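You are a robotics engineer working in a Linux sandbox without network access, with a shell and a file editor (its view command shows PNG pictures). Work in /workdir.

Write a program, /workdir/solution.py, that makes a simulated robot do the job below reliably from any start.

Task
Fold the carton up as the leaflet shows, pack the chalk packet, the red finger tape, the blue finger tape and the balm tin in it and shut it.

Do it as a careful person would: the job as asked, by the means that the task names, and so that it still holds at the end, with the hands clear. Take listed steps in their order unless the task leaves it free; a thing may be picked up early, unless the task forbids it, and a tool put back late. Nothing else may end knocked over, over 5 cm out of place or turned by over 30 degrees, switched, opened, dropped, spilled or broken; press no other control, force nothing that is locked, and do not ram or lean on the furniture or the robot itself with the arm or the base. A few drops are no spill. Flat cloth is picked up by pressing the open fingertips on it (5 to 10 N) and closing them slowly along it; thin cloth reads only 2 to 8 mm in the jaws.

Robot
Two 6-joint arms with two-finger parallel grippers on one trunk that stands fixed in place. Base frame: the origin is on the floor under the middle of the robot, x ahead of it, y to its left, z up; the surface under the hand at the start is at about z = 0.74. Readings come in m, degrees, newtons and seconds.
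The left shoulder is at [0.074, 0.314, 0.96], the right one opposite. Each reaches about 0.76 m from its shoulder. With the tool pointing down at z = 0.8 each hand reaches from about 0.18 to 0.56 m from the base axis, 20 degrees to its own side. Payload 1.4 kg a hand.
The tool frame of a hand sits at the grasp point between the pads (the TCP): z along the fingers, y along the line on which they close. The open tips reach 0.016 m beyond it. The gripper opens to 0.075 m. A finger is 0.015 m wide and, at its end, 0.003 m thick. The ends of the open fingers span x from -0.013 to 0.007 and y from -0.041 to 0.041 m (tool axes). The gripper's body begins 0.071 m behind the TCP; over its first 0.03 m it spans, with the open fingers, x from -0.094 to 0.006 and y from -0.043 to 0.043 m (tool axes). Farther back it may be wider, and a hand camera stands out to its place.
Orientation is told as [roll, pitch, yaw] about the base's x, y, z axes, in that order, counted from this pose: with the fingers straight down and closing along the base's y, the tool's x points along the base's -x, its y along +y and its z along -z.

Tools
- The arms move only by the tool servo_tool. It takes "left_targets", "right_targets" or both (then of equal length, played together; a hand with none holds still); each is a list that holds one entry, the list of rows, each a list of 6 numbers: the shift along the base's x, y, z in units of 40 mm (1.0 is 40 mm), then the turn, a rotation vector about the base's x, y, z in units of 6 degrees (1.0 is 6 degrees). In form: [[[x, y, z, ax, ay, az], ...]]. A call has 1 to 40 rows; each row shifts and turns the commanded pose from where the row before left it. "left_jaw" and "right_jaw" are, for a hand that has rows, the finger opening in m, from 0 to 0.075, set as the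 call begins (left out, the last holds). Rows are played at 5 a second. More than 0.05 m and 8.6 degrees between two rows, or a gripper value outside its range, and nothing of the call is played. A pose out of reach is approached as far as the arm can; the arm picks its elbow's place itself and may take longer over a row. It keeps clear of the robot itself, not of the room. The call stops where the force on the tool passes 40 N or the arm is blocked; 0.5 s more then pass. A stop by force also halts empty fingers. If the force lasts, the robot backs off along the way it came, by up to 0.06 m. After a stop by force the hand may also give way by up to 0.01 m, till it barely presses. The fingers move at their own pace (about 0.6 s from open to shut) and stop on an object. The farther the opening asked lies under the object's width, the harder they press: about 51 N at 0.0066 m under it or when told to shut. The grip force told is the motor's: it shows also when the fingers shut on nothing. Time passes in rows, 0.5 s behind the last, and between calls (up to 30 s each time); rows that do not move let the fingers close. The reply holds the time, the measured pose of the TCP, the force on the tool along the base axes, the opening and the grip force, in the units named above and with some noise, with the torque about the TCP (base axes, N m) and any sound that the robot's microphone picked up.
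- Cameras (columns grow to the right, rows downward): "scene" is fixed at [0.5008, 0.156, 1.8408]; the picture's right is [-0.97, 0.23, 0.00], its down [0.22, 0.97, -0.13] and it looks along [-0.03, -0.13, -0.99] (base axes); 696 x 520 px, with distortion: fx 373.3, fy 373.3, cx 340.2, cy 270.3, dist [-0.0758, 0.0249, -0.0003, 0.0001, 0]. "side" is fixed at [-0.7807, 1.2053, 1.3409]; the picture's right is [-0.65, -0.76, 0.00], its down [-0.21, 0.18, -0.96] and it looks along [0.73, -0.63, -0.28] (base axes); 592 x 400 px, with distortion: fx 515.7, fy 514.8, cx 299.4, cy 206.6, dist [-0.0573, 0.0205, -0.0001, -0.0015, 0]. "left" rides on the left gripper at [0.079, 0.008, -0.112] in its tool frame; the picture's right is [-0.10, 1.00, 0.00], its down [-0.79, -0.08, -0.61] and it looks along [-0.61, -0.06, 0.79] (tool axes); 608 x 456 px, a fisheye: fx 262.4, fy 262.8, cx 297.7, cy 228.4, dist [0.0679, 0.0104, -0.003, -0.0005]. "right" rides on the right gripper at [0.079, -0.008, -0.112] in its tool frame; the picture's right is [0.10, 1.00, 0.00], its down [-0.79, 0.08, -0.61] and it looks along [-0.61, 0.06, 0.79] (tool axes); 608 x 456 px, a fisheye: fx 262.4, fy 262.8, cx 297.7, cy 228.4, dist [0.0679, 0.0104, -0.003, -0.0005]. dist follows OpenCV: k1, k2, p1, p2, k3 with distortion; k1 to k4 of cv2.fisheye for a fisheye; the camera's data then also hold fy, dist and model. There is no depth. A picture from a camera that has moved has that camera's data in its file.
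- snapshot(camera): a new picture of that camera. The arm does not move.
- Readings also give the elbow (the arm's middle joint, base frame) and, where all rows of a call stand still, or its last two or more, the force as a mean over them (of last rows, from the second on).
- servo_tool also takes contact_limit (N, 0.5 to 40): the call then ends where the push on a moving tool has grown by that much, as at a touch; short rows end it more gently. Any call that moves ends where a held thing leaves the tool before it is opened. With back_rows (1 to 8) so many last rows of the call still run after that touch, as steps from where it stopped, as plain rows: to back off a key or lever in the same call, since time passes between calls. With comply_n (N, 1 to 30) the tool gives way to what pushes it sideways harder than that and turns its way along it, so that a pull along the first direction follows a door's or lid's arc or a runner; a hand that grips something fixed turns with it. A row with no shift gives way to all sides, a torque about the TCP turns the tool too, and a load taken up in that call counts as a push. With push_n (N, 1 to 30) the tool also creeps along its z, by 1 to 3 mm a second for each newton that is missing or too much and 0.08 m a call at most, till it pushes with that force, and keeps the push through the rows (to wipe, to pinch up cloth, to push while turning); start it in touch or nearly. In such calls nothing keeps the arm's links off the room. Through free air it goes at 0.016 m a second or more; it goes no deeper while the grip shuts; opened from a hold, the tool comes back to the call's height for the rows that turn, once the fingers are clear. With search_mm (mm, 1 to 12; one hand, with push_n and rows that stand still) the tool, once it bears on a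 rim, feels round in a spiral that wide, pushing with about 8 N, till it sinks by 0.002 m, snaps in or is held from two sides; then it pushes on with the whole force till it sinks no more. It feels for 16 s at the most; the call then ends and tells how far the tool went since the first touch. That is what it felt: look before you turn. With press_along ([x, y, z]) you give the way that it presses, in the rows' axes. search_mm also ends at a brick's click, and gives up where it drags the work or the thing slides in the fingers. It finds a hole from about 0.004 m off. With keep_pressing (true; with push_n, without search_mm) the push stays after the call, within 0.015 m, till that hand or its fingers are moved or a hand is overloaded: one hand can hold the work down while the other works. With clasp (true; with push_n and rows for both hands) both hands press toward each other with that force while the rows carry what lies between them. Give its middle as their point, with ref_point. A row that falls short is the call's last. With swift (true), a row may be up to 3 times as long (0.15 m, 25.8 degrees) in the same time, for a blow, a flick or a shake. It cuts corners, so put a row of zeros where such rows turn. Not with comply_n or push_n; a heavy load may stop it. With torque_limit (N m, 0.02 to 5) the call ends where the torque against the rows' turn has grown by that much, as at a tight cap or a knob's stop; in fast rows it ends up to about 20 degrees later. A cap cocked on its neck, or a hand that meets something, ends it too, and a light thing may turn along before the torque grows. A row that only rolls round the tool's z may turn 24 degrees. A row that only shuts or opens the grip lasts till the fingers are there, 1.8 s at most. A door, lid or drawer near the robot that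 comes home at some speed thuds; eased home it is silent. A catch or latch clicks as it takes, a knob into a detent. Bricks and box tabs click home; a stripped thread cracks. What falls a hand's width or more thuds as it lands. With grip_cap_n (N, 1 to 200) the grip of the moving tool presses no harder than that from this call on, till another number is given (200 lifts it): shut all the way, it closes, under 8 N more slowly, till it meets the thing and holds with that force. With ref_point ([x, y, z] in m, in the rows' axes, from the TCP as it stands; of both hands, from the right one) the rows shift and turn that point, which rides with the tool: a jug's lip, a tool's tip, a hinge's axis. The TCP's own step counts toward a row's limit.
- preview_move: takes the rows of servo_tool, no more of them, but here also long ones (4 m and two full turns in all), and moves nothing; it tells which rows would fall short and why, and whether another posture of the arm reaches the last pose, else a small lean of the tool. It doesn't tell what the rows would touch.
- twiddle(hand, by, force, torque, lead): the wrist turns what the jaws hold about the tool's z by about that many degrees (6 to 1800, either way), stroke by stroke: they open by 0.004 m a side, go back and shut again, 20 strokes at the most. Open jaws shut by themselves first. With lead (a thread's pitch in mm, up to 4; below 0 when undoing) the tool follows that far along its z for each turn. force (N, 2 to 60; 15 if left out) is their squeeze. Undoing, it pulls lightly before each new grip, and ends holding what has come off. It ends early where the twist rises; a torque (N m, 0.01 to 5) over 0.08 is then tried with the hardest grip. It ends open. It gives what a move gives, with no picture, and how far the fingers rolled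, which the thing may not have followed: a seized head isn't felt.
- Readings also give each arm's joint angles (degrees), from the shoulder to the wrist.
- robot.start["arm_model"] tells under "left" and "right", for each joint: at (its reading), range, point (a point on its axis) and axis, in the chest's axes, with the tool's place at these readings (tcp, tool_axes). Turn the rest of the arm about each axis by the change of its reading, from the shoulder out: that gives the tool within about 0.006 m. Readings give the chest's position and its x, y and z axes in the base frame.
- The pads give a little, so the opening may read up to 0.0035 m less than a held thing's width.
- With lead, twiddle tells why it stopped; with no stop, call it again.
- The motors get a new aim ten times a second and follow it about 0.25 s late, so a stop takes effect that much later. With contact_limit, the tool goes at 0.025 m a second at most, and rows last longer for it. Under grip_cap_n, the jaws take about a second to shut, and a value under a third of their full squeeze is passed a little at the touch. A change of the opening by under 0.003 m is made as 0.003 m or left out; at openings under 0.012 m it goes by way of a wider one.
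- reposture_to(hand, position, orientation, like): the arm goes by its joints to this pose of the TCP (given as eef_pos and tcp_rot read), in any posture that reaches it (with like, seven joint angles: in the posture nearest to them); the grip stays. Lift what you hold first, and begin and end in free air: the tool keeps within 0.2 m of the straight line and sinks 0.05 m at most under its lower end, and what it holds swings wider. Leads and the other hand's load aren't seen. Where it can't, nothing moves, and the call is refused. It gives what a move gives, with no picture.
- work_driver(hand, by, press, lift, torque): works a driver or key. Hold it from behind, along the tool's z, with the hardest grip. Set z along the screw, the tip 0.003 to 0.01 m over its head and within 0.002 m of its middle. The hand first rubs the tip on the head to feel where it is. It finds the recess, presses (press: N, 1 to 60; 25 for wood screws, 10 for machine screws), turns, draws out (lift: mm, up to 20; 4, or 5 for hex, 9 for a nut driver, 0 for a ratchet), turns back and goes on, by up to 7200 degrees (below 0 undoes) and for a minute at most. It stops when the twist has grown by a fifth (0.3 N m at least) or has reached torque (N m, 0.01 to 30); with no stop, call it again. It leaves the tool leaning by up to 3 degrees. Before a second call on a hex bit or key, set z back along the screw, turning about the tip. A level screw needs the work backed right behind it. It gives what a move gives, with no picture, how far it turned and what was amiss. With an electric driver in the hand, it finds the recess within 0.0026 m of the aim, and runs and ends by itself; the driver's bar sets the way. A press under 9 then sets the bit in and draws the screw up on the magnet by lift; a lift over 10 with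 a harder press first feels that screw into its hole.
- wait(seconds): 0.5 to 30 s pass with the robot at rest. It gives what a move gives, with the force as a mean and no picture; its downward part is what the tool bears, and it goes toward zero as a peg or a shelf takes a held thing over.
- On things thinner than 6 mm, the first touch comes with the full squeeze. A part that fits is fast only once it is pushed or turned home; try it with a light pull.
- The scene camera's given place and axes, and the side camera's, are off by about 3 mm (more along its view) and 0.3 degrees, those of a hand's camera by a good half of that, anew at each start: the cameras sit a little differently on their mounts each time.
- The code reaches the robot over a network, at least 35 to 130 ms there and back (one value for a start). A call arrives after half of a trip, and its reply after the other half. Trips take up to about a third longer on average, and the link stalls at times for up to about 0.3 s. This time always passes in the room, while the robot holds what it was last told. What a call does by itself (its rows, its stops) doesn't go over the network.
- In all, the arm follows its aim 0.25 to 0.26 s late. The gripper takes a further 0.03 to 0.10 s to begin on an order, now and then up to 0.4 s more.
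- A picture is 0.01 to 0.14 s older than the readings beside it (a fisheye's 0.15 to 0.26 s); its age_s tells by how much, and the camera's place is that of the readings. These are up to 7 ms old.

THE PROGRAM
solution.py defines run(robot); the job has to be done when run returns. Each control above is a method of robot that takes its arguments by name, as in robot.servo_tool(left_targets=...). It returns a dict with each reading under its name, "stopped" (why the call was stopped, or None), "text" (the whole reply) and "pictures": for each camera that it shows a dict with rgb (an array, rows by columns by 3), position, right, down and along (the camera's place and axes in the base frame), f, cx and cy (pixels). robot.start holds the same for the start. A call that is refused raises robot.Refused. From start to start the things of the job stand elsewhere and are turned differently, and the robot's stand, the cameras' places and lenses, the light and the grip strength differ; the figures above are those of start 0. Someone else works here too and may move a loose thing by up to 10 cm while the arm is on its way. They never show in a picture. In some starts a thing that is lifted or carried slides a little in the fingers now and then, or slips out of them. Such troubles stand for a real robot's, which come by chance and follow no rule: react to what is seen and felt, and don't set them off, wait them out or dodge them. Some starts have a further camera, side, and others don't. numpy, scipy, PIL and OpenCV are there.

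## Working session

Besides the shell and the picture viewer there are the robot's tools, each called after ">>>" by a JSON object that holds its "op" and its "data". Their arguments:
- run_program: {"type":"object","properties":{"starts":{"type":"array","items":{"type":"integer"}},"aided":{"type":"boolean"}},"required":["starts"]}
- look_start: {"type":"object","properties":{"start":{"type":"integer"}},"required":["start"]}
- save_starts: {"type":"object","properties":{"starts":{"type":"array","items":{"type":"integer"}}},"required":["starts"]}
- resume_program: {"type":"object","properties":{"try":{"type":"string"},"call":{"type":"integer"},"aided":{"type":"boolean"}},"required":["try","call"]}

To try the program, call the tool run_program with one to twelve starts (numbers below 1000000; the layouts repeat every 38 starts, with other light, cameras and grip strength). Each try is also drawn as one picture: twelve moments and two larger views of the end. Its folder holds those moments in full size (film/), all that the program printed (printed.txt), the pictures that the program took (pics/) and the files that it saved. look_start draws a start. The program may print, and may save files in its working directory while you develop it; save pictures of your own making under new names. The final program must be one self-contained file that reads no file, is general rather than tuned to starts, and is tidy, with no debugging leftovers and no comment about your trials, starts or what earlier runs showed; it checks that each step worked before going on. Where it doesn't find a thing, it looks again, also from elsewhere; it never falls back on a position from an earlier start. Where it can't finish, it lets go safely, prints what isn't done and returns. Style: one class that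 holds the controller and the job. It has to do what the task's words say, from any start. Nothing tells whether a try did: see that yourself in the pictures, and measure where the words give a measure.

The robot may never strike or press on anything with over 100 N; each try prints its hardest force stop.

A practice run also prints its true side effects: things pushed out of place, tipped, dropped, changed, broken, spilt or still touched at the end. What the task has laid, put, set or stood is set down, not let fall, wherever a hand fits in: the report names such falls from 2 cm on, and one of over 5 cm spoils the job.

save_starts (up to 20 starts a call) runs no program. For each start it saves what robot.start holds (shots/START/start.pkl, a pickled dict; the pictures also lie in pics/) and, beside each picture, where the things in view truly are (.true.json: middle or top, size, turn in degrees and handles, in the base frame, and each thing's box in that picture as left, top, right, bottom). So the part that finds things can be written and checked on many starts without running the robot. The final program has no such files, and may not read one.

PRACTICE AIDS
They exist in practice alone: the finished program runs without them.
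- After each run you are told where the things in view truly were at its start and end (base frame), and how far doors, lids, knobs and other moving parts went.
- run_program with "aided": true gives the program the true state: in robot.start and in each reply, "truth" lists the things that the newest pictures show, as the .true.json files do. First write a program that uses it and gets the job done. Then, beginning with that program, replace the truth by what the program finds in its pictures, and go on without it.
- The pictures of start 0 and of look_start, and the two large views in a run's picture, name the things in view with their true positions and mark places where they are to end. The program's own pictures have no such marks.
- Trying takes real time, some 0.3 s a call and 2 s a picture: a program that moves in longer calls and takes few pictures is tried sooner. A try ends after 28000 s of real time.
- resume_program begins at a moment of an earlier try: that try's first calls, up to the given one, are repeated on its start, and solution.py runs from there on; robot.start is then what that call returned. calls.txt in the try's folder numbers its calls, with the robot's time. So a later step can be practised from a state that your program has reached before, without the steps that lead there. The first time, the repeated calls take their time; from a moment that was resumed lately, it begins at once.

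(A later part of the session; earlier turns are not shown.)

```bash
cd /workdir && cat x_prim.py; cat devtail.py build.py go.sh lg.sh lg2.sh last.sh mont.py off.py
```

```text
def sgn(h): return 1 if h=='left' else -1
def lift(c,h,z=.09,turn=None):
    w=c.aim(h); c.move({h:[Way(w.at,w.turn),Way(np.r_[w.at[:2],TABLE+z],w.turn)]})
def park(c,h):
    lift(c,h,.13); c.move({h:Way(np.array([.33,.33*sgn(h),.88]),DOWN)})
def hold(c,h,P,R,F=22):
    q=c.quiet; c.quiet=True
    c.move({h:Way(P+.09*UP,R)},jaws={h:0},cap=200); c.move({h:Way(P+.009*UP,R)},step=.012); c.quiet=q; c.move({h:Way(P+.003*UP,R,-F*UP)},step=.004)
def drag(c,x,y,yaw,F=12):
    c.peek(); pts={'left':np.array([0,-.06,.003]),'right':np.array([0,.22,.003])}; D=about(UP,yaw); O=np.array([x,y,TABLE])
    a={h:c.at(*pts[h]) for h in HANDS}; b={h:O+D@pts[h] for h in HANDS}; R=DOWN
    c.quiet=True
    c.move({h:Way(a[h]+.06*UP,R) for h in HANDS},jaws={h:0 for h in HANDS},cap=200); c.move({h:Way(a[h]+.006*UP,R) for h in HANDS},step=.012); c.quiet=False
    c.move({h:Way(a[h],R,-F*UP) for h in HANDS},step=.004)
    off={h:(c.place_of(h)-a[h])*[1,1,0] for h in HANDS}
    f={h:unit(b[h]-a[h])*F*.45-F*UP for h in HANDS}
    c.move({h:[Way(a[h],R,f[h]),Way(b[h],R,f[h])] for h in HANDS},step=.008)
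    for i in range(1):
        miss={h:(b[h]+off[h]-c.place_of(h))*[1,1,0] for h in HANDS}
        if max(np.linalg.norm(m) for m in miss.values())<.003: break
        f={h:f[h]+miss[h]*200 for h in HANDS}; c.move({h:Way(b[h],R,f[h]) for h in HANDS})
    p={h:np.r_[c.place_of(h)[:2],TABLE+.003] for h in HANDS}
    c.move({h:[Way(p[h],R,-F*UP),Way(p[h],R),Way(p[h]+.1*UP,R)] for h in HANDS}); c.peek()
def pinch(c,h,H,u,r,cam,a0,top,P=26,N=11,F=3,deg=2):
    e=np.cross(UP,u); e*=np.sign(e@cam)
    T=lambda rho:tool_axes(u*sin(rho)-UP*cos(rho),e)
    sg=np.sign(T(0)[:,1]@u); B=lambda w:np.array([0,-sg*(w/2+.001),.016])
    d=JAW-r*cos(a0)-.005; b=H-u*d+.003*UP; r0=-2.2
    c.quiet=True
    c.move({h:Way(b+.05*UP,T(r0),spot=B(JAW))},jaws={h:JAW},cap=200)
    c.move({h:Way(b+.006*UP,T(r0),spot=B(JAW))},step=.012)
    mid=B(JAW)*[1,.3,1]
    c.move({h:Way(b+T(r0)@(mid-B(JAW)),T(r0),-12*UP,mid)},step=.004)
    tips=lambda t:c.log('  tips',t,*[np.r_[(c.place_of(h,B(c.width(h))*[1,k,1])-H)@np.c_[u,UP]*1e3].round(1) for k in(1,-1)],'w',c.width(h),'g',c.now[h+'_gripper_force'])
    mid=B(JAW)*[1,.85,1]; c.move({h:Way(b+T(r0)@(mid-B(JAW)),T(r0),-P*UP,mid)}); tips('down')
    outer=lambda:c.place_of(h,B(c.width(h))*[1,-1,1])@u
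    for w in(.068,.063,.058):
        was=outer(); c.grip(h,w,cap=200,rows=2); tips(w)
        if was-outer()<.0025: break
    w1=c.width(h); c.grip(h,.035,cap=N,rows=2); w=c.width(h); tips('cap')
    d=w-r*cos(a0); hh=r*sin(a0); b=c.place_of(h,B(w)); b[2]=TABLE+.003; out=f'pinch a0={a0:.0f} N={N} F={F} P={P} w0={w1*1e3:.1f},{w*1e3:.1f}'
    last=r0
    for rho in np.arange(12,top+1,11):
        c.move({h:Way(b,T(rho),-P*UP-u*F,B(c.width(h)-.002))},degrees=deg,jaws={h:0.035}); last=rho
        out+=f' | {rho} w{c.width(h)*1e3:.1f} g{c.now[h+"_gripper_force"]}'
        tips(rho)
        if c.width(h)<r-.003: break
    w=c.width(h)
    c.move({h:Way(b,T(last),-5*UP,spot=B(w))},jaws={h:JAW},cap=200)
    c.move({h:[Way(b+.004*UP,T(last),spot=B(JAW)),Way(b+.05*UP,T(last/2),spot=B(JAW))]}); c.quiet=False; c.log(out); c.peek(h)
def arc(c,h,H,u,r,cam,a0,end,lean=15,tilt=7,k=.22,N=5,w=JAW):
    e=np.cross(UP,u); e=e*np.sign(e@cam)
    R=about(np.cross(UP,e),lean)@tool_axes(-u*sin(tilt)-UP*cos(tilt),e)
    T=np.array([.002,np.sign(R[:,1]@u)*w/2,.016])
    rad=lambda a:u*cos(a)+UP*sin(a); tan=lambda a:-u*sin(a)+UP*cos(a)
    def P(a):
        m=min(np.interp(a,[60,110],[.010,.013]),r*sin(min(a,90))-.002); return H+.0015*UP+(rad(a)*r-m*UP-u*m*sin(tilt) if a<86-tilt else rad(a)*(r-m)-tan(a)*.0015)
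    c.quiet=True
    c.move({h:Way(P(a0)+u*.012+.06*UP,R,spot=T)},jaws={h:w},cap=200); c.move({h:Way(P(a0)+u*.012,R,spot=T)},step=.012); c.quiet=False
    c.move({h:Way(P(a0),R,-rad(a0)*N,T)},step=.01)
    A=np.linspace(a0+15,end,int((end-a0)/15))
    F=c.lead(h,[(Way(P(a),R,-rad(a)*N*np.clip((75-a)/40,0,1),T),tan(a)) for a in A],k/r,12); c.log('F',F); c.peek(h)
    if end>160: c.move({h:Way(P(end),R,-14*UP,T)}); c.peek(h)
    c.move({h:[Way(H+rad(a)*(r-.008)-tan(a)*.003,R,spot=T) for a in np.arange(end,85,-12)]+[Way(H+u*.012+UP*.08,R,spot=T)]},step=.015); c.peek(h)
HR=about(X,30)@DOWN; HL=about(X,-30)@DOWN
def place(c): drag(c,.405,.085,180)
def pinches(c):
    c.move({'right':Way(np.array([.33,-.25,.88]),DOWN)})
    for s,n in((-1,'left side'),(1,'right side')):
        for i in range(4):
            a=c.ang.get(n,0)
            if a>18: break
            lift(c,'left',.06)
            pinch(c,'left',c.at(s*.0965,-.02),s*c.frame[:,0],.0492,Y,a,34)
def arcs(c):
    lift(c,'left',.1); c.move({'left':Way(c.at(0,-.1,.11),c.aim('left').turn)})
    hold(c,'right',c.at(0,.065),HR); c.peek('left')
    for s,n in((-1,'left side'),(1,'right side')):
        arc(c,'left',c.at(s*.0965,-.025),s*c.frame[:,0],.0492,Y,c.ang[n],145)
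def ear1(c,h,sx,sy,a0):
    out,o=sx*c.frame[:,0],sy*c.frame[:,1]; H=c.at(sx*.0965,sy*.078,.012); r=.047
    def plan(ahead,lean,tilt):
        L=[]
        for i,a in enumerate(np.r_[a0-17,a0-3,np.linspace(a0+5,85,10),60,30]):
            e=o*cos(a)-out*sin(a); t=-o*sin(a)-out*cos(a); y=np.interp(a,[0,50],[0,ahead]); cam=o*cos(y)-out*sin(y); f=-o*sin(y)-out*cos(y)
            R=tool_axes(-UP-cam*np.tan(np.radians(lean))+f*np.tan(np.radians(tilt)),cam)
            L.append(Way(H+e*r-t*np.interp(a-y,[0,60],[.0015,.007])+UP*.008*np.clip(a/60,0,1),R,t*2*(1<i<12),np.array([0,-np.sign(R[:,1]@f)*.03,.016])))
        c.var=(ahead,lean,tilt)
        return [L[0]._replace(at=L[0].at+.05*UP)]+L+[L[-1]._replace(at=L[-1].at+.045*UP)]
    c.quiet=True; c.grip(h,.06,cap=200,rows=3)
    L=c.choose(h,(plan(a,l,t) for a in(35,20,5) for l,t in((20,8),(28,8),(28,3)))); c.log('ear1',sx,sy,c.var)
    c.move({h:L[0]}); c.move({h:L[1]},step=.012); c.move({h:L[2:7]},step=.012); c.peek(h); c.move({h:L[7:13]},step=.012); c.peek(h); c.move({h:L[13:]},step=.012); c.peek(h)
def ear2(c,h,sx,sy,a0,last):
    out,o=sx*c.frame[:,0],sy*c.frame[:,1]; H=c.at(sx*.0975,sy*.078,.027); r=.041
    end=180-np.degrees(np.arcsin((last-.006)/r))
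    A=np.r_[a0-25,a0,65,80,100,115,130,145,end]; W=np.r_[[.055]*5,.050,.044,.034,last]
    def plan(ahead,lean,tilt):
        L=[]
        for i,(a,w) in enumerate(zip(A,W)):
            e=o*cos(a)-out*sin(a); t=-o*sin(a)-out*cos(a); y=np.interp(a,[40,105],[ahead,0]); cam=o*cos(y)-out*sin(y)
            R=tool_axes(-UP*cos(lean)-cam*sin(lean)+X*sin(tilt),cam)
            L.append(Way(H+e*r-t*.006,R,t*np.interp(a,[a0,70,100,130],[0,1.5,1.5,0]),np.array([0,np.sign(R[:,1]@-out)*(w/2+.002),.016])))
        c.var=(ahead,lean,tilt)
        return [L[0]._replace(at=L[0].at+.038*UP)]+L+[L[-1]._replace(at=L[-1].at+.04*UP)]
    L=c.choose(h,(plan(a,l,t) for a in(30,15,0) for l,t in((20,0),(28,0),(20,-6),(28,6),(28,12)))); c.log('ear2',sx,sy,c.var)
    c.move({h:L[0]},jaws={h:.055}); c.move({h:L[1]},step=.012)
    c.move({h:L[2:6]},step=.012); c.peek(h)
    c.move({h:L[6:8]},step=.008,jaws={h:W[6]}); c.quiet=False; c.move({h:L[8:10]},step=.008,jaws={h:last}); c.peek(h)
    c.quiet=True
    c.move({h:L[10]},step=.008,jaws={h:last+.012}); c.peek(h); c.quiet=False
def ear(c,h,sx,sy,last):
    n=('right' if sx>0 else 'left')+(' back' if sy>0 else ' front')+' ear'
    ear1(c,h,sx,sy,c.ang[n]); ear2(c,h,sx,sy,c.ang[n],last)
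def sides(c):
    c.peek('left')
    for s,n in((1,'right side'),(-1,'left side')):
        c.move({'left':Way(c.at(0,-.05,.1),c.aim('left').turn)})
        for F in(12,14,16):
            if c.ang[n]<87.5: press(c,'left',c.at(s*.0965,-.025),s*c.frame[:,0],.0492,Y,150,F,[15])
def back_ears(c):
    lift(c,'right',.09); c.move({'right':Way(c.at(0,.16,.09),tool_axes(-UP,-Y))})
    hold(c,'left',c.at(0,-.05),HL,15); c.peek('right')
    ear(c,'right',1,1,.014); ear(c,'right',-1,1,.014)
def front_ears(c):
    lift(c,'left',.09); c.move({'left':Way(c.at(0,-.16,.09),tool_axes(-UP,Y))}); lift(c,'right',.1)
    hold(c,'right',c.at(0,.108),HR,24); c.peek('left')
    ear(c,'left',1,-1,.014); ear(c,'left',-1,-1,.014)
def front_pinch(c):
    lift(c,'left',.09); c.move({'left':Way(c.at(0,-.15,.09),DOWN)}); c.peek('left')
    for i in range(3):
        a=c.ang['wall top']+c.ang['inner wall']
        if a>15: break
        pinch(c,'left',c.at(0,-.134),-c.frame[:,1],.050,-X,a,34,N=11)
def chain_end(c,back=0):
    a=np.cumsum([c.ang[n] for n in('front wall','wall top','inner wall')]); L=np.array([.0492,.0067,.0466-back])
    return -.0815-L@cos(a),.0015+L@sin(a)
def front_up(c):
    lift(c,'right',.1); hold(c,'right',c.at(.01,.01),about(X,18)@DOWN,22); c.peek('left')
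    h='left'; ex,ey=c.frame[:,0],c.frame[:,1]; y,z=chain_end(c); tilt=45
    R=tool_axes(ey*sin(tilt)-UP*cos(tilt),-X); T=np.array([0,np.sign(R[:,1]@-ey)*JAW/2,.016])
    p=c.at(0,y+z-.006,.005); r=-(y+z-.006)-.0815
    c.move({h:Way(c.at(0,y-.012,.06),R,spot=T)},jaws={h:JAW},cap=200); c.move({h:Way(c.at(0,y-.012,.005),R,spot=T)},step=.012)
    rad=lambda a:-ey*cos(a)+UP*sin(a); tan=lambda a:ey*sin(a)+UP*cos(a)
    L=[Way(p,R,ey*2,T)]
    for a in np.linspace(8,105,16):
        L.append(Way(c.at(0,-.0815)+rad(a)*np.interp(a,[4,30,100],[r,.072,.07]),R,-rad(a)*np.interp(a,[30,60],[2,0])+tan(a)*3.5*min(1,a/20),T))
    c.move({h:L[:1]},step=.01); c.peek(h); c.move({h:L[1:6]},step=.01); c.peek(h);c.move({h:L[6:11]},step=.01); c.peek(h); c.move({h:L[11:]},step=.01); c.peek(h)
    c.move({h:[Way(c.at(0,-.11,.07),R,spot=T),Way(c.at(0,-.15,.075),R,spot=T),Way(c.at(0,-.17,.12),R,spot=T)]}); c.peek(h)
def front_roll(c):
    h='left'; ex,ey=c.frame[:,0],c.frame[:,1]; x=0; r=.013
    Rt=lambda th:tool_axes(-UP*cos(th)+ey*sin(th),ex); R=Rt(25)
    B=lambda w:np.array([0,np.sign(R[:,1]@ey)*(w/2+.001),.016]); w=.045; c.quiet=True
    def P(b,fw,F,w,th=25):
        t=ey*cos(b)-UP*sin(b); m=np.clip(b-33,0,90)
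        return Way(c.at(x,-.0815-.0492*cos(fw)+.0067*sin(m)+r*sin(b),.0015+.0492*sin(fw)+.0067*cos(m)+r*cos(b))-t*.002,Rt(th),F,B(w))
    N=lambda b:(ey*cos(b)-UP*sin(b))
    c.move({h:Way(c.at(x,-.16,.12),R,spot=B(w))},jaws={h:w},cap=200); c.move({h:Way(c.at(x,-.15,.068),R,spot=B(w))},step=.012)
    c.quiet=False
    c.move({h:[Way(c.at(x,-.12,.068),R,spot=B(w)),P(20,90,N(10)*4,w)]},step=.01); c.peek(h)
    c.move({h:[P(45,90,N(45)*11,w)]},step=.005); c.peek(h)
    c.move({h:[P(65,90,N(65)*13,w)]},step=.005); c.peek(h)
    c.move({h:[P(82,88,-14*UP,w)]},step=.005); c.peek(h)
    w=.026
    c.move({h:[P(90,88,-14*UP,w)]},step=.005,jaws={h:w}); c.peek(h)
    for z,th in((.044,22),(.036,15),(.026,8)):
        c.move({h:Way(c.at(x,-.083+w*cos(th),z),Rt(th),-13*UP,B(w))},step=.005); c.peek(h)
    c.move({h:Way(c.at(x,-.078,.020),Rt(0),-8*UP)},jaws={h:.016},step=.006); c.peek(h)
    c.move({h:Way(c.at(x,-.078,.016),Rt(0),-8*UP)},jaws={h:.009},step=.006); c.grip(h,.009,rows=3); c.peek(h)
def let_go(c):
    h='left'; c.grip(h,.03); c.peek(h); c.grip(h,.06); c.peek(h); lift(c,h,.1); c.peek(h)
def press(c,h,H,u,r,cam,end,F,secs,lean=15,tilt=7):
    e=np.cross(UP,u); e=e*np.sign(e@cam)
    R=about(np.cross(UP,e),lean)@tool_axes(-u*sin(tilt)-UP*cos(tilt),e); T=np.array([.002,np.sign(R[:,1]@u)*JAW/2,.016])
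    rad=lambda a:u*cos(a)+UP*sin(a); tan=lambda a:-u*sin(a)+UP*cos(a); c.quiet=True
    P=lambda a:H+.0015*UP+rad(a)*(r-.011)-tan(a)*.0015
    c.move({h:[Way(H+u*.035+UP*.08,R,spot=T),Way(H+u*.035+UP*.035,R,spot=T)]},step=.015)
    c.quiet=False
    c.move({h:[Way(P(a),R,unit(tan(a)-UP*np.interp(a,[120,150],[0,1]))*np.interp(a,[70,135,end+.1],[0,5,F]),T) for a in np.linspace(75,end,14)]},step=.01); c.peek(h)
    for t in secs: c.call('wait',seconds=t); c.peek(h)
    c.quiet=True; c.move({h:[Way(H+rad(a)*(r-.008)-tan(a)*.003,R,spot=T) for a in np.arange(end,85,-12)]+[Way(H+u*.012+UP*.08,R,spot=T)]},step=.015); c.peek(h); c.quiet=False
def creep(c):
    s=1; H=c.at(s*.0965,-.025); u=s*c.frame[:,0]
    press(c,'left',H,u,.0492,Y,140,5.5,[15,15])
    press(c,'left',H,u,.0492,Y,140,5.5,[30,30])
    press(c,'left',H,u,.0492,Y,140,5.5,[30,30,30,30])
    s=-1; H=c.at(s*.0965,-.025); u=s*c.frame[:,0]; c.move({'left':Way(c.at(0,-.05,.1),c.aim('left').turn)})
    press(c,'left',H,u,.0492,Y,146,8,[])
    press(c,'left',H,u,.0492,Y,146,8,[30])
    press(c,'left',H,u,.0492,Y,152,11,[])
    press(c,'left',H,u,.0492,Y,160,14,[])
    c.call('wait',seconds=30); c.peek('left')
def shear(c):
    h='left'; ex,ey=c.frame[:,0],c.frame[:,1]; x=0; N=30
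    Rt=lambda th:tool_axes(-UP*cos(th)+ey*sin(th),ex); sg=np.sign(Rt(0)[:,1]@ey); c.quiet=False
    c.take_over('right'); lift(c,'right',.1); c.move({'right':Way(c.at(0,.2,.12),c.aim('right').turn)})
    c.grip(h,0,cap=N,rows=3); p=c.place_of(h); hh=TABLE+.051-p[2]; top=p+UP*hh-ey*.0045
    for th in(0,5,10,15,20,25):
        w=.009+hh*sin(th); M=N*(hh+.012)*min(1,th/4+.3); F=15
        R=Rt(-th); S=np.array([0,-sg*w/2,.016-hh]); d=ey*M/F
        c.move({h:Way(top+d,R,-F*UP,S+R.T@d)},degrees=2,step=.01); c.peek(h)
    c.move({h:Way(p,Rt(-10))},jaws={h:.03},cap=200); c.peek(h)
def top(c):
    h='left'; ex,ey=c.frame[:,0],c.frame[:,1]; R=tool_axes(-UP,ey); c.quiet=False
    c.move({h:Way(c.at(0,-.13,.1),c.aim(h).turn)}); lift(c,'right',.1); c.move({'right':Way(c.at(0,.2,.12),c.aim('right').turn)})
    c.move({h:Way(c.at(0,-.077,.08),R)},jaws={h:0}); c.move({h:Way(c.at(0,-.077,.058),R)},step=.005); c.peek(h)
    for F in(6,12,18,24,30):
        c.move({h:Way(c.at(0,-.077,.053),R,-F*UP)}); c.peek('left')
    lift(c,h,.09); c.peek(h)
def lid_pinch(c):
    h='right'; ex,ey=c.frame[:,0],c.frame[:,1]
    for g in HANDS: c.find_command(g)
    c.move({h:Way(c.at(0,.22,.1),tool_axes(-UP,-Y))},jaws={h:JAW}); c.peek(h)
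    for s,n in((1,'right lid wing'),(-1,'left lid wing')):
        for i in range(3):
            a=c.ang.get(n,0)
            if a>17: break
            lift(c,h,.06); pinch(c,h,c.at(s*.092,.22),s*ex,.0407,-Y,a,34)
    lift(c,h,.09); c.move({h:Way(c.at(0,.28,.09),DOWN)})
    for i in range(1):
        a=c.ang.get('lid flap',0)
        if a>17: break
        pinch(c,h,c.at(0,.2835),ey,.0415,-X,a,34,N=11); c.peek()
def wings(c):
    h='right'; ex,ey=c.frame[:,0],c.frame[:,1]
    lift(c,h,.1); c.move({h:Way(c.at(0,.28,.1),tool_axes(-UP,-Y))})
    lift(c,'left',.11); hold(c,'left',c.at(0,.16),HL); c.peek(h)
    for s,n in((-1,'left lid wing'),(1,'right lid wing')):
        arc(c,h,c.at(s*.092,.245),s*ex,.0407,-Y,c.ang[n],168,k=.18)
def flap(c):
    h='right'; ex,ey=c.frame[:,0],c.frame[:,1]
    lift(c,h,.1); c.move({h:Way(c.at(0,.34,.08),tool_axes(-UP*cos(35)-ey*sin(35),-X))})
    lift(c,'left',.03); hold(c,'left',c.at(0,.195),HL)
    arc(c,h,c.at(0,.2835),ey,.0415,-X,c.ang['lid flap'],159,lean=0,tilt=35,k=.25,w=.04)
def lid_lift(c):
    h='right'; ex,ey=c.frame[:,0],c.frame[:,1]; R=tool_axes(-UP,ey)
    lift(c,'left',.11); hold(c,'left',c.at(0,-.01),about(X,-20)@DOWN,22); c.peek(); H=c.at(.090,.0815,.0015)
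    P=lambda a:H+about(ex,a)@(ey*.12+UP*.018)
    c.move({h:[Way(c.at(0,.3,.1),DOWN),Way(P(0)+.06*UP,R)]},jaws={h:.04}); c.move({h:Way(P(0),R)},step=.012); c.grip(h,0,cap=10); c.peek(h)
    c.move({h:[Way(P(a),R,about(ex,a)@(UP*2.5+ey*2)) for a in np.arange(8,61,8.5)]},step=.01); c.peek(h); c.peek()
    c.move({h:[Way(P(a),R) for a in(50,40,30)]},step=.01); c.grip(h,.04,cap=200); c.move({h:Way(P(30)+.07*UP-.03*ey,R)}); c.peek(h); c.move({h:Way(c.at(0,.33,.17),DOWN)}); c.peek()
def lid_point(c,b,l,d=.125):
    ex,ey=c.frame[:,0],c.frame[:,1]; D=lambda a:ey*cos(a)+UP*sin(a)
    return c.at(0,.0815,.0015)+D(b)*.049+D(b+l)*d-D(b+l+90)*.002,D(b+l+90)
def back_up(c):
    h='right'; ex,ey=c.frame[:,0],c.frame[:,1]; tilt=45; a0=c.ang['back wall']+c.ang['lid']*.75
    R=tool_axes(-ey*sin(tilt)-UP*cos(tilt),-X); T=np.array([0,np.sign(R[:,1]@ey)*JAW/2,.016])
    p=lid_point(c,a0,0,.153)[0]; z=max(TABLE+.006,p[2]-.028)
    c.move({h:[Way(p+ey*.05+.07*UP,R,spot=T),Way(np.r_[p[:2],z]+ey*.03,R,spot=T),Way(np.r_[p[:2],z]-ey*.018,R,spot=T)]},jaws={h:JAW},step=.015); c.peek(h)
    F=1.5
    for A in((15,25,35),(45,55,65),(75,85,93)):
        F=c.lead(h,[(Way(p,R,spot=T),n) for p,n in(lid_point(c,a,5,.128) for a in A)],F,5); c.peek(h)
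    c.peek()
def back_off(c):
    h='right'; ex,ey=c.frame[:,0],c.frame[:,1]; tilt=45
    R=tool_axes(-ey*sin(tilt)-UP*cos(tilt),-X); T=np.array([0,np.sign(R[:,1]@ey)*JAW/2,.016])
    c.call('wait',seconds=15)
    c.move({h:[Way(lid_point(c,a,0,.128)[0],R,spot=T) for a in(80,70,60,50,40,30)]},step=.01); c.peek()
    g='left'; G=HL; lift(c,g,.11); c.move({h:Way(c.at(0,.38,.10),R,spot=T)})
    c.move({g:Way(c.at(0,-.11,.09),G)}); c.move({g:[Way(c.at(0,-.10,.025),G),Way(c.at(0,-.084+.055,.025),G),Way(c.at(0,-.06,.025),G),Way(c.at(0,-.06,.09),G)]},step=.008); c.peek()
    hold(c,g,c.at(-.055,-.079,.05),about(X,-55)@DOWN,20); c.peek('left')
def shut(c):
    h='right'; ex,ey=c.frame[:,0],c.frame[:,1]; F=1.5; D=lambda a:ey*cos(a)+UP*sin(a)
    Rt=lambda t:about(ex,-t)@about(ey,15)@tool_axes(-UP,ex); T=np.array([0,np.sign(Rt(0)[:,1]@ey)*JAW/2,.016]); look=lambda k='left':c.call('snapshot',camera=k)
    def S(b,l,d,t):
        p,n=lid_point(c,b,l,d); return Way(p+ex*.025,Rt(t),spot=T),n
    w=S(30,0,.128,45)[0]; c.move({h:w._replace(at=w.at+ey*.05)}); c.move({h:w})
    F=c.lead(h,[S(b,5,.125,45) for b in(50,65,80,90)],F,5); look()
    F=c.lead(h,[S(90,*k) for k in((20,.122,38),(35,.118,28),(48,.114,15),(58,.11,4),(64,.108,2))],F,4); look()
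    f0=58; s=.026; extra={h:np.zeros(3)}; T2=T*[1,-1,1]
    for l,f,gap in((64,f0,.008),(64,f0,0),(64,75,0),(64,90,0),(64,104,0),(66,112,0),(70,110,0),(74,106,0)):
        Hl=c.at(.025,.0815,.0505); n=D(180+l+f); p=Hl+D(90+l)*.153+D(90+l+f)*s-n*(.0015+gap)
        t=np.degrees(np.arcsin(((p-Hl)@D(180+l)+.0025)/JAW)); R=Rt(90-l-t); q=p+R@(T-T2)
        Ff=n*.19*np.radians(f-f0)/s; m=D(180+l); Fr=m*(.24-np.cross(p-Hl,Ff)@ex)/(np.cross(q-Hl,m)@ex)
        k=.5; track(c,{h:Way(p+k*(q-p),R,Ff+Fr,T2+k*(T-T2))},extra); look()
    c.move({h:Way(q-ey*.003,R,m*7,T)},step=.004); look()
    c.move({h:Way(q-ey*.006,Rt(15),m*7,T)},degrees=3); look()
    F=7
    for l in(82,86,90): F=c.lead(h,[S(90,l,.095,20)],F,14); look()
    w,n=S(90,90,.095,20)
    for F in(10,20): c.move({h:w._replace(force=n*F-ey*F*.2)}); look()
    c.call('wait',seconds=20); look(); lift(c,'left',.09); c.peek()
def off(c):
    h='right'; w=c.aim(h,c.arms[h].spot); c.move({h:[w._replace(force=0*UP),w._replace(force=0*UP,at=w.at+.02*UP)]}); c.peek('left'); c.move({h:Way(c.at(0,.2,.2),w.turn)}); c.peek('left'); c.peek()
def fix_ear(c):
    h='right'; lift(c,'left',.11); hold(c,'left',c.at(0,-.079,.05),HL,12); lift(c,h,.1); c.move({h:Way(c.at(0,.16,.1),tool_axes(-UP,-Y))})
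    ear2(c,h,1,1,70,.009); lift(c,h,.1); c.move({h:Way(c.at(0,.33,.1),DOWN)})
def track(c,ways,extra,slack=.003,most=5,tries=3):
    for i in range(tries):
        c.move({h:w._replace(force=w.force+extra[h]) for h,w in ways.items()},step=.006); worst=0
        for h,w in ways.items():
            lag=w.at-c.place_of(h,w.spot); J=c.lever(h,c.arms[h].goal,w.spot); worst=max(worst,np.linalg.norm(lag))
            e=extra[h]+.6*np.linalg.solve(J*(1/STIFFNESS+FLEX)@J.T,lag); extra[h]=e*min(1,most/np.linalg.norm(e))
        if worst<slack: break
def dbg(c):
    h='right'; ex,ey=c.frame[:,0],c.frame[:,1]; F=1.5
    Rt=lambda t:about(ex,-t)@about(ey,15)@tool_axes(-UP,ex); T=np.array([0,np.sign(Rt(0)[:,1]@ey)*JAW/2,.016])
    def S(b,l,d,t):
        p,n=lid_point(c,b,l,d); return Way(p+ex*.025,Rt(t),spot=T),n
    w=S(30,0,.128,45)[0]; c.move({h:w._replace(at=w.at+ey*.05)}); c.move({h:w})
    F=c.lead(h,[S(b,5,.125,45) for b in(50,65,80,90)],F,5)
    for k in((20,.122,38),(35,.118,28),(48,.114,15),(58,.11,4),(64,.108,2)):
        F=c.lead(h,[S(90,*k)],F,4); c.call('snapshot',camera='left'); c.log({''.join(w[0] for w in n.split()):a for n,a in c.ang.items()}); c.call('snapshot',camera='right')

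def shutA(c):
    h,g='right','left'; ex,ey=c.frame[:,0],c.frame[:,1]; F=1.5; look=lambda k='left':c.call('snapshot',camera=k)
    R=tool_axes(-ey*sin(45)-UP*cos(45),-X); T=np.array([0,np.sign(R[:,1]@ey)*JAW/2,.016]); G=about(X,-55)@DOWN
    def S(b,l,d,T=TIP):
        p,n=lid_point(c,b,l,d); return Way(p,R,spot=T),n
    w=S(30,0,.128)[0]; c.move({h:w._replace(at=w.at+ey*.05)},jaws={h:0}); c.move({h:w})
    F=c.lead(h,[S(b,5,.125) for b in(50,65,80,90)],F,5); look()
    F=c.lead(h,[S(90,l,d) for l,d in((20,.122),(35,.118),(48,.114),(58,.11),(64,.108))],F,4); look()
    p=c.aim(g).at; c.move({g:[Way(p,G),Way(p-ey*.03+UP*.012,G),Way(c.at(0,-.105,.064),G)]},step=.01); look()
    F=c.lead(h,[S(90,l,.106) for l in(68,72)],F,4); look()
    for y,f in((-.085,0),(-.078,1),(-.072,1.5),(-.068,2)):
        c.move({g:Way(c.at(0,y,.064),G,ey*f)},step=.004); look()
    for l in(76,80):
        F=c.lead(h,[S(90,l,.106)],F,5); look()
    c.move({g:Way(c.at(0,-.105,.064),G)},step=.01); look()
    for l in(85,90):
        F=c.lead(h,[S(90,l,.106)],F,8); look()
    w,n=S(90,90,.106)
    for F in(10,20): c.move({h:w._replace(force=n*F-ey*F*.15)}); look()
def shutV(c):
    h,g='right','left'; ex,ey=c.frame[:,0],c.frame[:,1]; F=1.5; look=lambda k='left':c.call('snapshot',camera=k); D=lambda a:ey*cos(a)+UP*sin(a)
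    Rt=lambda t:tool_axes(-ey*sin(t)-UP*cos(t),-X); T=np.array([0,-np.sign(Rt(45)[:,1]@ey)*(JAW/2+.001),.016]); G=about(X,-55)@DOWN; G2=about(X,-17)@DOWN
    def S(b,l,d,t=45):
        p,n=lid_point(c,b,l,d); return Way(p,Rt(t),spot=T),n
    w=S(40,0,.128)[0]; c.move({h:w._replace(at=w.at+ey*.06)},jaws={h:JAW}); c.move({h:w})
    F=c.lead(h,[S(b,5,.125) for b in(55,70,80,90)],F,5); look()
    for k in((20,.12),(34,.11),(44,.085),(52,.066,42),(60,.064,36),(65,.064,32)):
        F=c.lead(h,[S(90,*k)],F,8,slack=.003); look()
    p=c.aim(g).at
    c.move({g:[Way(p,G),Way(p-ey*.04+UP*.012,G),Way(c.at(0,-.115,.068),G2)]},step=.01); look(); P=0
    for y,z in((-.098,.068),(-.090,.062),(-.082,.057),(-.076,.055),(-.070,.055)):
        P=c.lead(g,[(Way(c.at(0,y,z),G2),ey)],P,6,slack=.002); look()
    c.log('P',P)
    for l in(71,76,80):
        F=c.lead(h,[S(90,l,.064,32)],F,14,slack=.002); look()
    p=c.aim(g).at; c.move({g:[Way(p+UP*.003,G2),Way(p-ey*.04+UP*.005,G2)]},step=.01); look()
    w=c.aim(h,T); c.move({h:[Way(w.at,w.turn,spot=T),Way(w.at+.04*UP,w.turn,spot=T)]}); look()
    R2=Rt(25); p=c.at(0,-.035,.053); c.move({g:Way(c.at(0,-.14,.08),G)})
    c.move({h:Way(p+.06*UP,R2)},jaws={h:0}); c.move({h:Way(p+.02*UP,R2)},step=.008); look()
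    for F in(6,14): c.move({h:Way(p,R2,-UP*F-ey*F*.15)},step=.005); look()
    c.call('wait',seconds=15); look()
def rest(c):
    c.call('wait',seconds=30); c.peek('left'); c.peek('right')
import pickle, os, glob, traceback
np.set_printoptions(precision=3,suppress=True,linewidth=200)
class Dev(CartonPacker):
    def __init__(s,robot,res=None):
        s.f=open('log.txt','w'); s.k=0; s.truth=robot.start.get('truth') or []; s.quiet=False; s.ang={}
        if res:
            d=glob.glob(f'/workdir/runs/{res[0]:03d}_*')[0]; s.__dict__.update(pickle.load(open(f'{d}/st_{res[1]}.pkl','rb'))); s.robot=robot
        else: super().__init__(robot)
    def log(s,*a): print(s.k,*a,file=s.f,flush=True)
    def mark(s,name):
        s.log('#### stage',name); pickle.dump({k:v for k,v in vars(s).items() if k not in('robot','f')},open(f'st_{name}.pkl','wb'))
    def call(s,control,**a):
        s.k+=1; r=super().call(control,**a)
        print(s.k,control,r['text'],file=open('texts.txt','a'))
        if control=='preview_move' and 'would fall' in r['text']: s.log('!! SHORT',r['text'][:160])
        if control=='servo_tool':
            if r['stopped']: s.log('!! STOP',r['stopped'])
            for l in r['text'].split('\n'):
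                if any(w in l for w in('sound','heard','click','thud')): s.log('   SOUND',l[-150:])
        if control=='snapshot':
            c=a['camera']; cv2.imwrite(f'p{s.k:04d}{c[:2]}.png',r['pictures'][c]['rgb'][...,::-1]); s.truth=r.get('truth') or []
            pickle.dump(dict(c=c,pic=r['pictures'][c],truth=s.truth,pose={h:s.pose(h) for h in HANDS},q={h:s.joints(h)-FLEX*s.load(h) for h in HANDS},now={k:v for k,v in r.items() if k not in('pictures','truth','text')}),open(f'p{s.k:04d}{c[:2]}.pkl','wb'))
            s.ang.update({t['name'][7:]:t['now'] for t in s.truth if 'now' in t})
            s.log('   ',c,' '.join(f"{''.join(w[0] for w in t['name'].split()[1:])}={t['now']:.0f}" for t in s.truth if 'now' in t and abs(t['now'])>.5),*[(t['centre'],t['yaw'],t['tilt']) for t in s.truth if t['name']=='carton'])
        return r
    def play(s,plans,*a,**k):
        super().play(plans,*a,**k)
        if s.quiet: return
        for h in plans:
            t=s.arms[h].spot; w=s.aim(h,t); p=s.place_of(h,t)
            s.log(h[0],(p*1e3).round(),'err',((p-w.at)*1e3).round(1),'dr',np.degrees(between(w.turn,s.pose(h)[1])).round(),'F',s.push(h,t).round(),'w',round(s.width(h)*1e3,1),'g',s.now[h+'_gripper_force'])
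    def peek(s,c='scene'):
        s.call('snapshot',camera=c)
        for t in s.truth:
            if t['name']=='carton': s.origin=np.r_[t['centre'][:2],TABLE]; s.frame=about(UP,t['yaw'])
    def at(s,x,y,z=0): return s.origin+s.frame@[x,y,z]
def stages(robot,L,res=None,seed=23):
    c=Dev(robot,res); on=True
    if not res and seed is not None:
        for h in HANDS: c.arms[h].error=np.load(f'/workdir/z{seed}{h}.npy')
    try:
        for f in L:
            on=on or f.__name__==res[1]
            if on: c.mark(f.__name__); f(c)
        c.mark('end')
    except Exception as x: c.log('EXC',[(f.name,f.lineno) for f in traceback.extract_tb(x.__traceback__)],repr(x)); c.call('snapshot',camera='scene')
# python3 build.py [experiment file]  -> solution.py (with dev tail when an experiment is given)
import sys,glob
s=''.join(open(f).read() for f in sorted(glob.glob('/workdir/src/*.py')))
open('/workdir/core.py','w').write(s)
if len(sys.argv)>1: s+='\n\n'+open('/workdir/devtail.py').read()+'\n'+open(sys.argv[1]).read()
open('/workdir/solution.py','w').write(s)
compile(s,'solution.py','exec')
#!/bin/bash
# go.sh "f1,f2" RUN STAGE
cd /workdir; cat x_prim.py > e1.py
if [ -n "$2" ]; then echo "def run(robot): stages(robot,[$1],res=($2,'$3'))" >> e1.py; grep "#### stage $3\$" runs/$(printf %03d $2)_*/log.txt; else echo "def run(robot): stages(robot,[$1])" >> e1.py; fi
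python3 build.py e1.py
#!/bin/bash
# lg.sh nLines [pattern to drop]
cd /workdir; D=$(ls -d runs/*|tail -1); echo $D
sed -E 's/ (wt|iw|fw|ls|rs|lfe|rfe)=(88|89|90|91)//g; s/, 0.74[12]\]//; s/\. +/ /g; s/\.\]/]/g; s/\[ +/[/g; s/ +/ /g; s/-0 /0 /g; s/-0\]/0]/g' $D/log.txt | grep -v -E "${2:-zzzz}" | cut -c1-150 | tail -n $1
./lg.sh 400 | sed -E 's/(llw|rlw|rs|lbe|rbe)=(8[6-9]|9[0-7]) ?//g; s/ w [0-9.]+ g.*//; s/dr \[[^]]*\] //' | grep -B1 -E " left | right |scene|EXC|SOUND|STOP|SHORT|####" | grep -v '^--' | tail -n $1
#!/bin/bash
cd /workdir; D=$(ls -d runs/*|tail -1); echo $D; tail -n ${3:-80} $D/log.txt; F=$(ls $D/p[0-9]*.png 2>/dev/null| tail -n ${1:-12}); [ -n "$F" ] && python3 mont.py m1.png ${4:-4} ${2:-.6} $F
import sys,cv2,numpy as np,glob
# mont.py out cols scale files...
out,cols,sc=sys.argv[1],int(sys.argv[2]),float(sys.argv[3]); fs=sys.argv[4:]
ims=[]
for f in fs:
    i=cv2.imread(f); i=cv2.resize(i,None,fx=sc,fy=sc,interpolation=cv2.INTER_CUBIC if sc>1 else cv2.INTER_AREA)
    i=np.clip(255*(i/255.)**0.75,0,255).astype(np.uint8)
    cv2.putText(i,f.split('/')[-1][:-4],(3,14),0,0.5,(0,255,255),1); ims.append(i)
H=max(i.shape[0] for i in ims);W=max(i.shape[1] for i in ims)
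ims=[cv2.copyMakeBorder(i,0,H-i.shape[0],0,W-i.shape[1],0) for i in ims]
while len(ims)%cols: ims.append(ims[0]*0)
cv2.imwrite(out,np.vstack([np.hstack(ims[i:i+cols]) for i in range(0,len(ims),cols)]))
import pickle,sys
sys.path.insert(0,'/workdir')
from core import *
np.set_printoptions(precision=3,suppress=True,linewidth=200)
def mk(n=23):
    class R: start=pickle.load(open(f'/workdir/shots/{n}/start.pkl','rb'))
    return CartonPacker(R)
def feas(c,h,ways):
    q=c.posture(h,ways[0]); m=99; el=0; px=9
    for w in ways:
        if q is None: return None
        q=c.solve(h,w.at-w.turn@w.spot,w.turn,q)
        if q is None: return None
        L=c.arms[h].limits; m=min(m,np.degrees(np.minimum(q-L[:,0],L[:,1]-q))[[0,1,3,4,5]].min()); el=max(el,np.degrees(q[2]))
        p,R=c.chain(h,q)[:2]; px=min(px,*[(p+R@v)[0] for v in([-.044,.075,-.09],[-.044,-.075,-.09],[.1,0,-.12])])
    return round(m),round(el),round(px,2)
def feas(c,h,ways):
    q=c.posture(h,ways[0]); m=99; el=999; px=9
    for w in ways:
        if q is None: return None
        q=c.solve(h,w.at-w.turn@w.spot,w.turn,q)
        if q is None: return None
        L=c.arms[h].limits; m=min(m,np.degrees(np.minimum(q-L[:,0],L[:,1]-q))[[0,1,3,4,5]].min()); el=min(el,np.degrees(q[2]))
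        p,R=c.chain(h,q)[:2]; px=min(px,*[(p+R@v)[0] for v in([-.044,.075,-.09],[-.044,-.075,-.09],[.1,0,-.12])])
    return f'{m:.0f},{el:.0f},{px:.2f}'
```

```bash
cd /workdir && ls shots/0 shots/0/* | head -30; cat shots/0/pics/*scene.true.json | head -c 3500; echo; python3 mont.py m1.png 3 0.8 shots/{0,4,11,20,25,36}/pics/*scene.png
```

```text
shots/0/start.pkl

shots/0:
pics
start.pkl

shots/0/pics:
000_left.json
000_left.png
000_left.true.json
000_right.json
000_right.png
000_right.true.json
000_scene.json
000_scene.png
000_scene.true.json
000_side.json
000_side.png
000_side.true.json
{"time_s": 0.0, "things": [{"name": "carton", "centre": [0.447, 0.143, 0.741], "size": [0.193, 0.163, 0.003], "yaw": -174.0, "tilt": 0, "foot_top_z": [0.74, 0.743], "box": [317, 274, 398, 348]}, {"name": "chalk packet", "centre": [0.545, 0.517, 0.752], "size": [0.075, 0.05, 0.024], "yaw": -51.0, "tilt": 0, "foot_top_z": [0.74, 0.764], "box": [339, 431, 372, 464]}, {"name": "carton inside", "top": [0.447, 0.142, 0.743], "size": [0.166, 0.126], "yaw": -174.0}, {"name": "finger tape", "centre": [0.627, 0.326, 0.75], "size": [0.048, 0.048, 0.02], "yaw": 27.0, "tilt": 0, "foot_top_z": [0.74, 0.76], "box": [303, 378, 320, 396]}, {"name": "finger tape", "centre": [0.407, -0.302, 0.75], "size": [0.048, 0.048, 0.02], "yaw": -177.0, "tilt": 0, "foot_top_z": [0.74, 0.76], "box": [328, 156, 344, 174]}, {"name": "balm tin", "centre": [0.553, -0.268, 0.75], "size": [0.05, 0.05, 0.02], "yaw": -18.0, "tilt": 0, "foot_top_z": [0.74, 0.76], "box": [282, 177, 300, 195]}, {"name": "carton right lid wing", "centre": [0.357, -0.077, 0.741], "handles": [[0.344, -0.089, 0.741]], "moves": "turns", "axis": [-0.1, 1.0, 0.0], "pivot": [0.376, -0.072, 0.741], "now": 0.0, "shut_open": [90.0, 0.0], "box": [363,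 229, 379, 256]}, {"name": "carton right back ear", "centre": [0.337, 0.027, 0.741], "handles": [[0.343, 0.006, 0.741]], "moves": "turns", "axis": [-1.0, -0.1, 0.0], "pivot": [0.334, 0.054, 0.741], "now": 0.0, "shut_open": [90.0, 0.0], "box": [374, 253, 394, 274]}, {"name": "carton lid", "centre": [0.467, -0.063, 0.741], "moves": "turns", "axis": [-1.0, -0.1, 0.0], "pivot": [0.46, 0.013, 0.741], "now": 0.0, "shut_open": [90.0, 0.0], "box": [297, 217, 372, 278]}, {"name": "carton lid flap", "centre": [0.477, -0.159, 0.741], "handles": [[0.478, -0.172, 0.741]], "moves": "turns", "axis": [-1.0, -0.1, 0.0], "pivot": [0.475, -0.139, 0.741], "now": 0.0, "shut_open": [90.0, 0.0], "box": [298, 203, 338, 230]}, {"name": "carton back wall", "centre": [0.458, 0.038, 0.741], "moves": "turns", "axis": [-1.0, -0.1, 0.0], "pivot": [0.455, 0.062, 0.741], "now": -0.0, "shut_open": [90.0, 0.0], "box": [312, 258, 379, 294]}, {"name": "carton right side", "centre": [0.327, 0.132, 0.741], "moves": "turns", "axis": [-0.1, 1.0, 0.0], "pivot": [0.351, 0.134, 0.741], "now": 0.0, "shut_open": [90.0, 0.0], "box": [379, 269, 413, 325]}, {"name": "carton left lid wing", "centre": [0.578, -0.055, 0.741], "handles": [[0.593, -0.065, 0.741]], "moves": "turns", "axis": [0.1, -1.0, 0.0], "pivot": [0.559, -0.054, 0.741], "now": 0.0, "shut_open": [90.0, 0.0], "box": [286, 232, 313, 276]}, {"name": "carton left back ear", "centre": [0.578, 0.05, 0.741], "handles": [[0.57, 0.028, 0.741]], "moves": "turns", "axis": [-1.0, -0.1, 0.0], "pivot": [0.576, 0.077, 0.741], "now": 0.0, "shut_open": [90.0, 0.0], "box": [299, 278, 316, 300]}, {"name": "carton inner wall", "centre": [0.432, 0.304, 0.741], "handles": [[0.43, 0.32, 0.741]], "moves": "turns", "axis": [1.0, 0.1, 0.0], "pivot": [0.434, 0.28, 0.741], "now": 0.0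, "shut_open": [90.0, 0.0], "box": [343, 345, 408, 382]}, {"name": "carton right front ear", "centre": [0.316, 0.239, 0.741], "handles": [[0.319, 0.262, 0.741]], "moves": "turns", "axis": [1.0, 0.1, 0.0], "pivot": [0.319, 0.21, 0.741], "now": -0.0, "shut_open": [90.0, 0.0], "box": [398, 320, 418, 344]}]}
```

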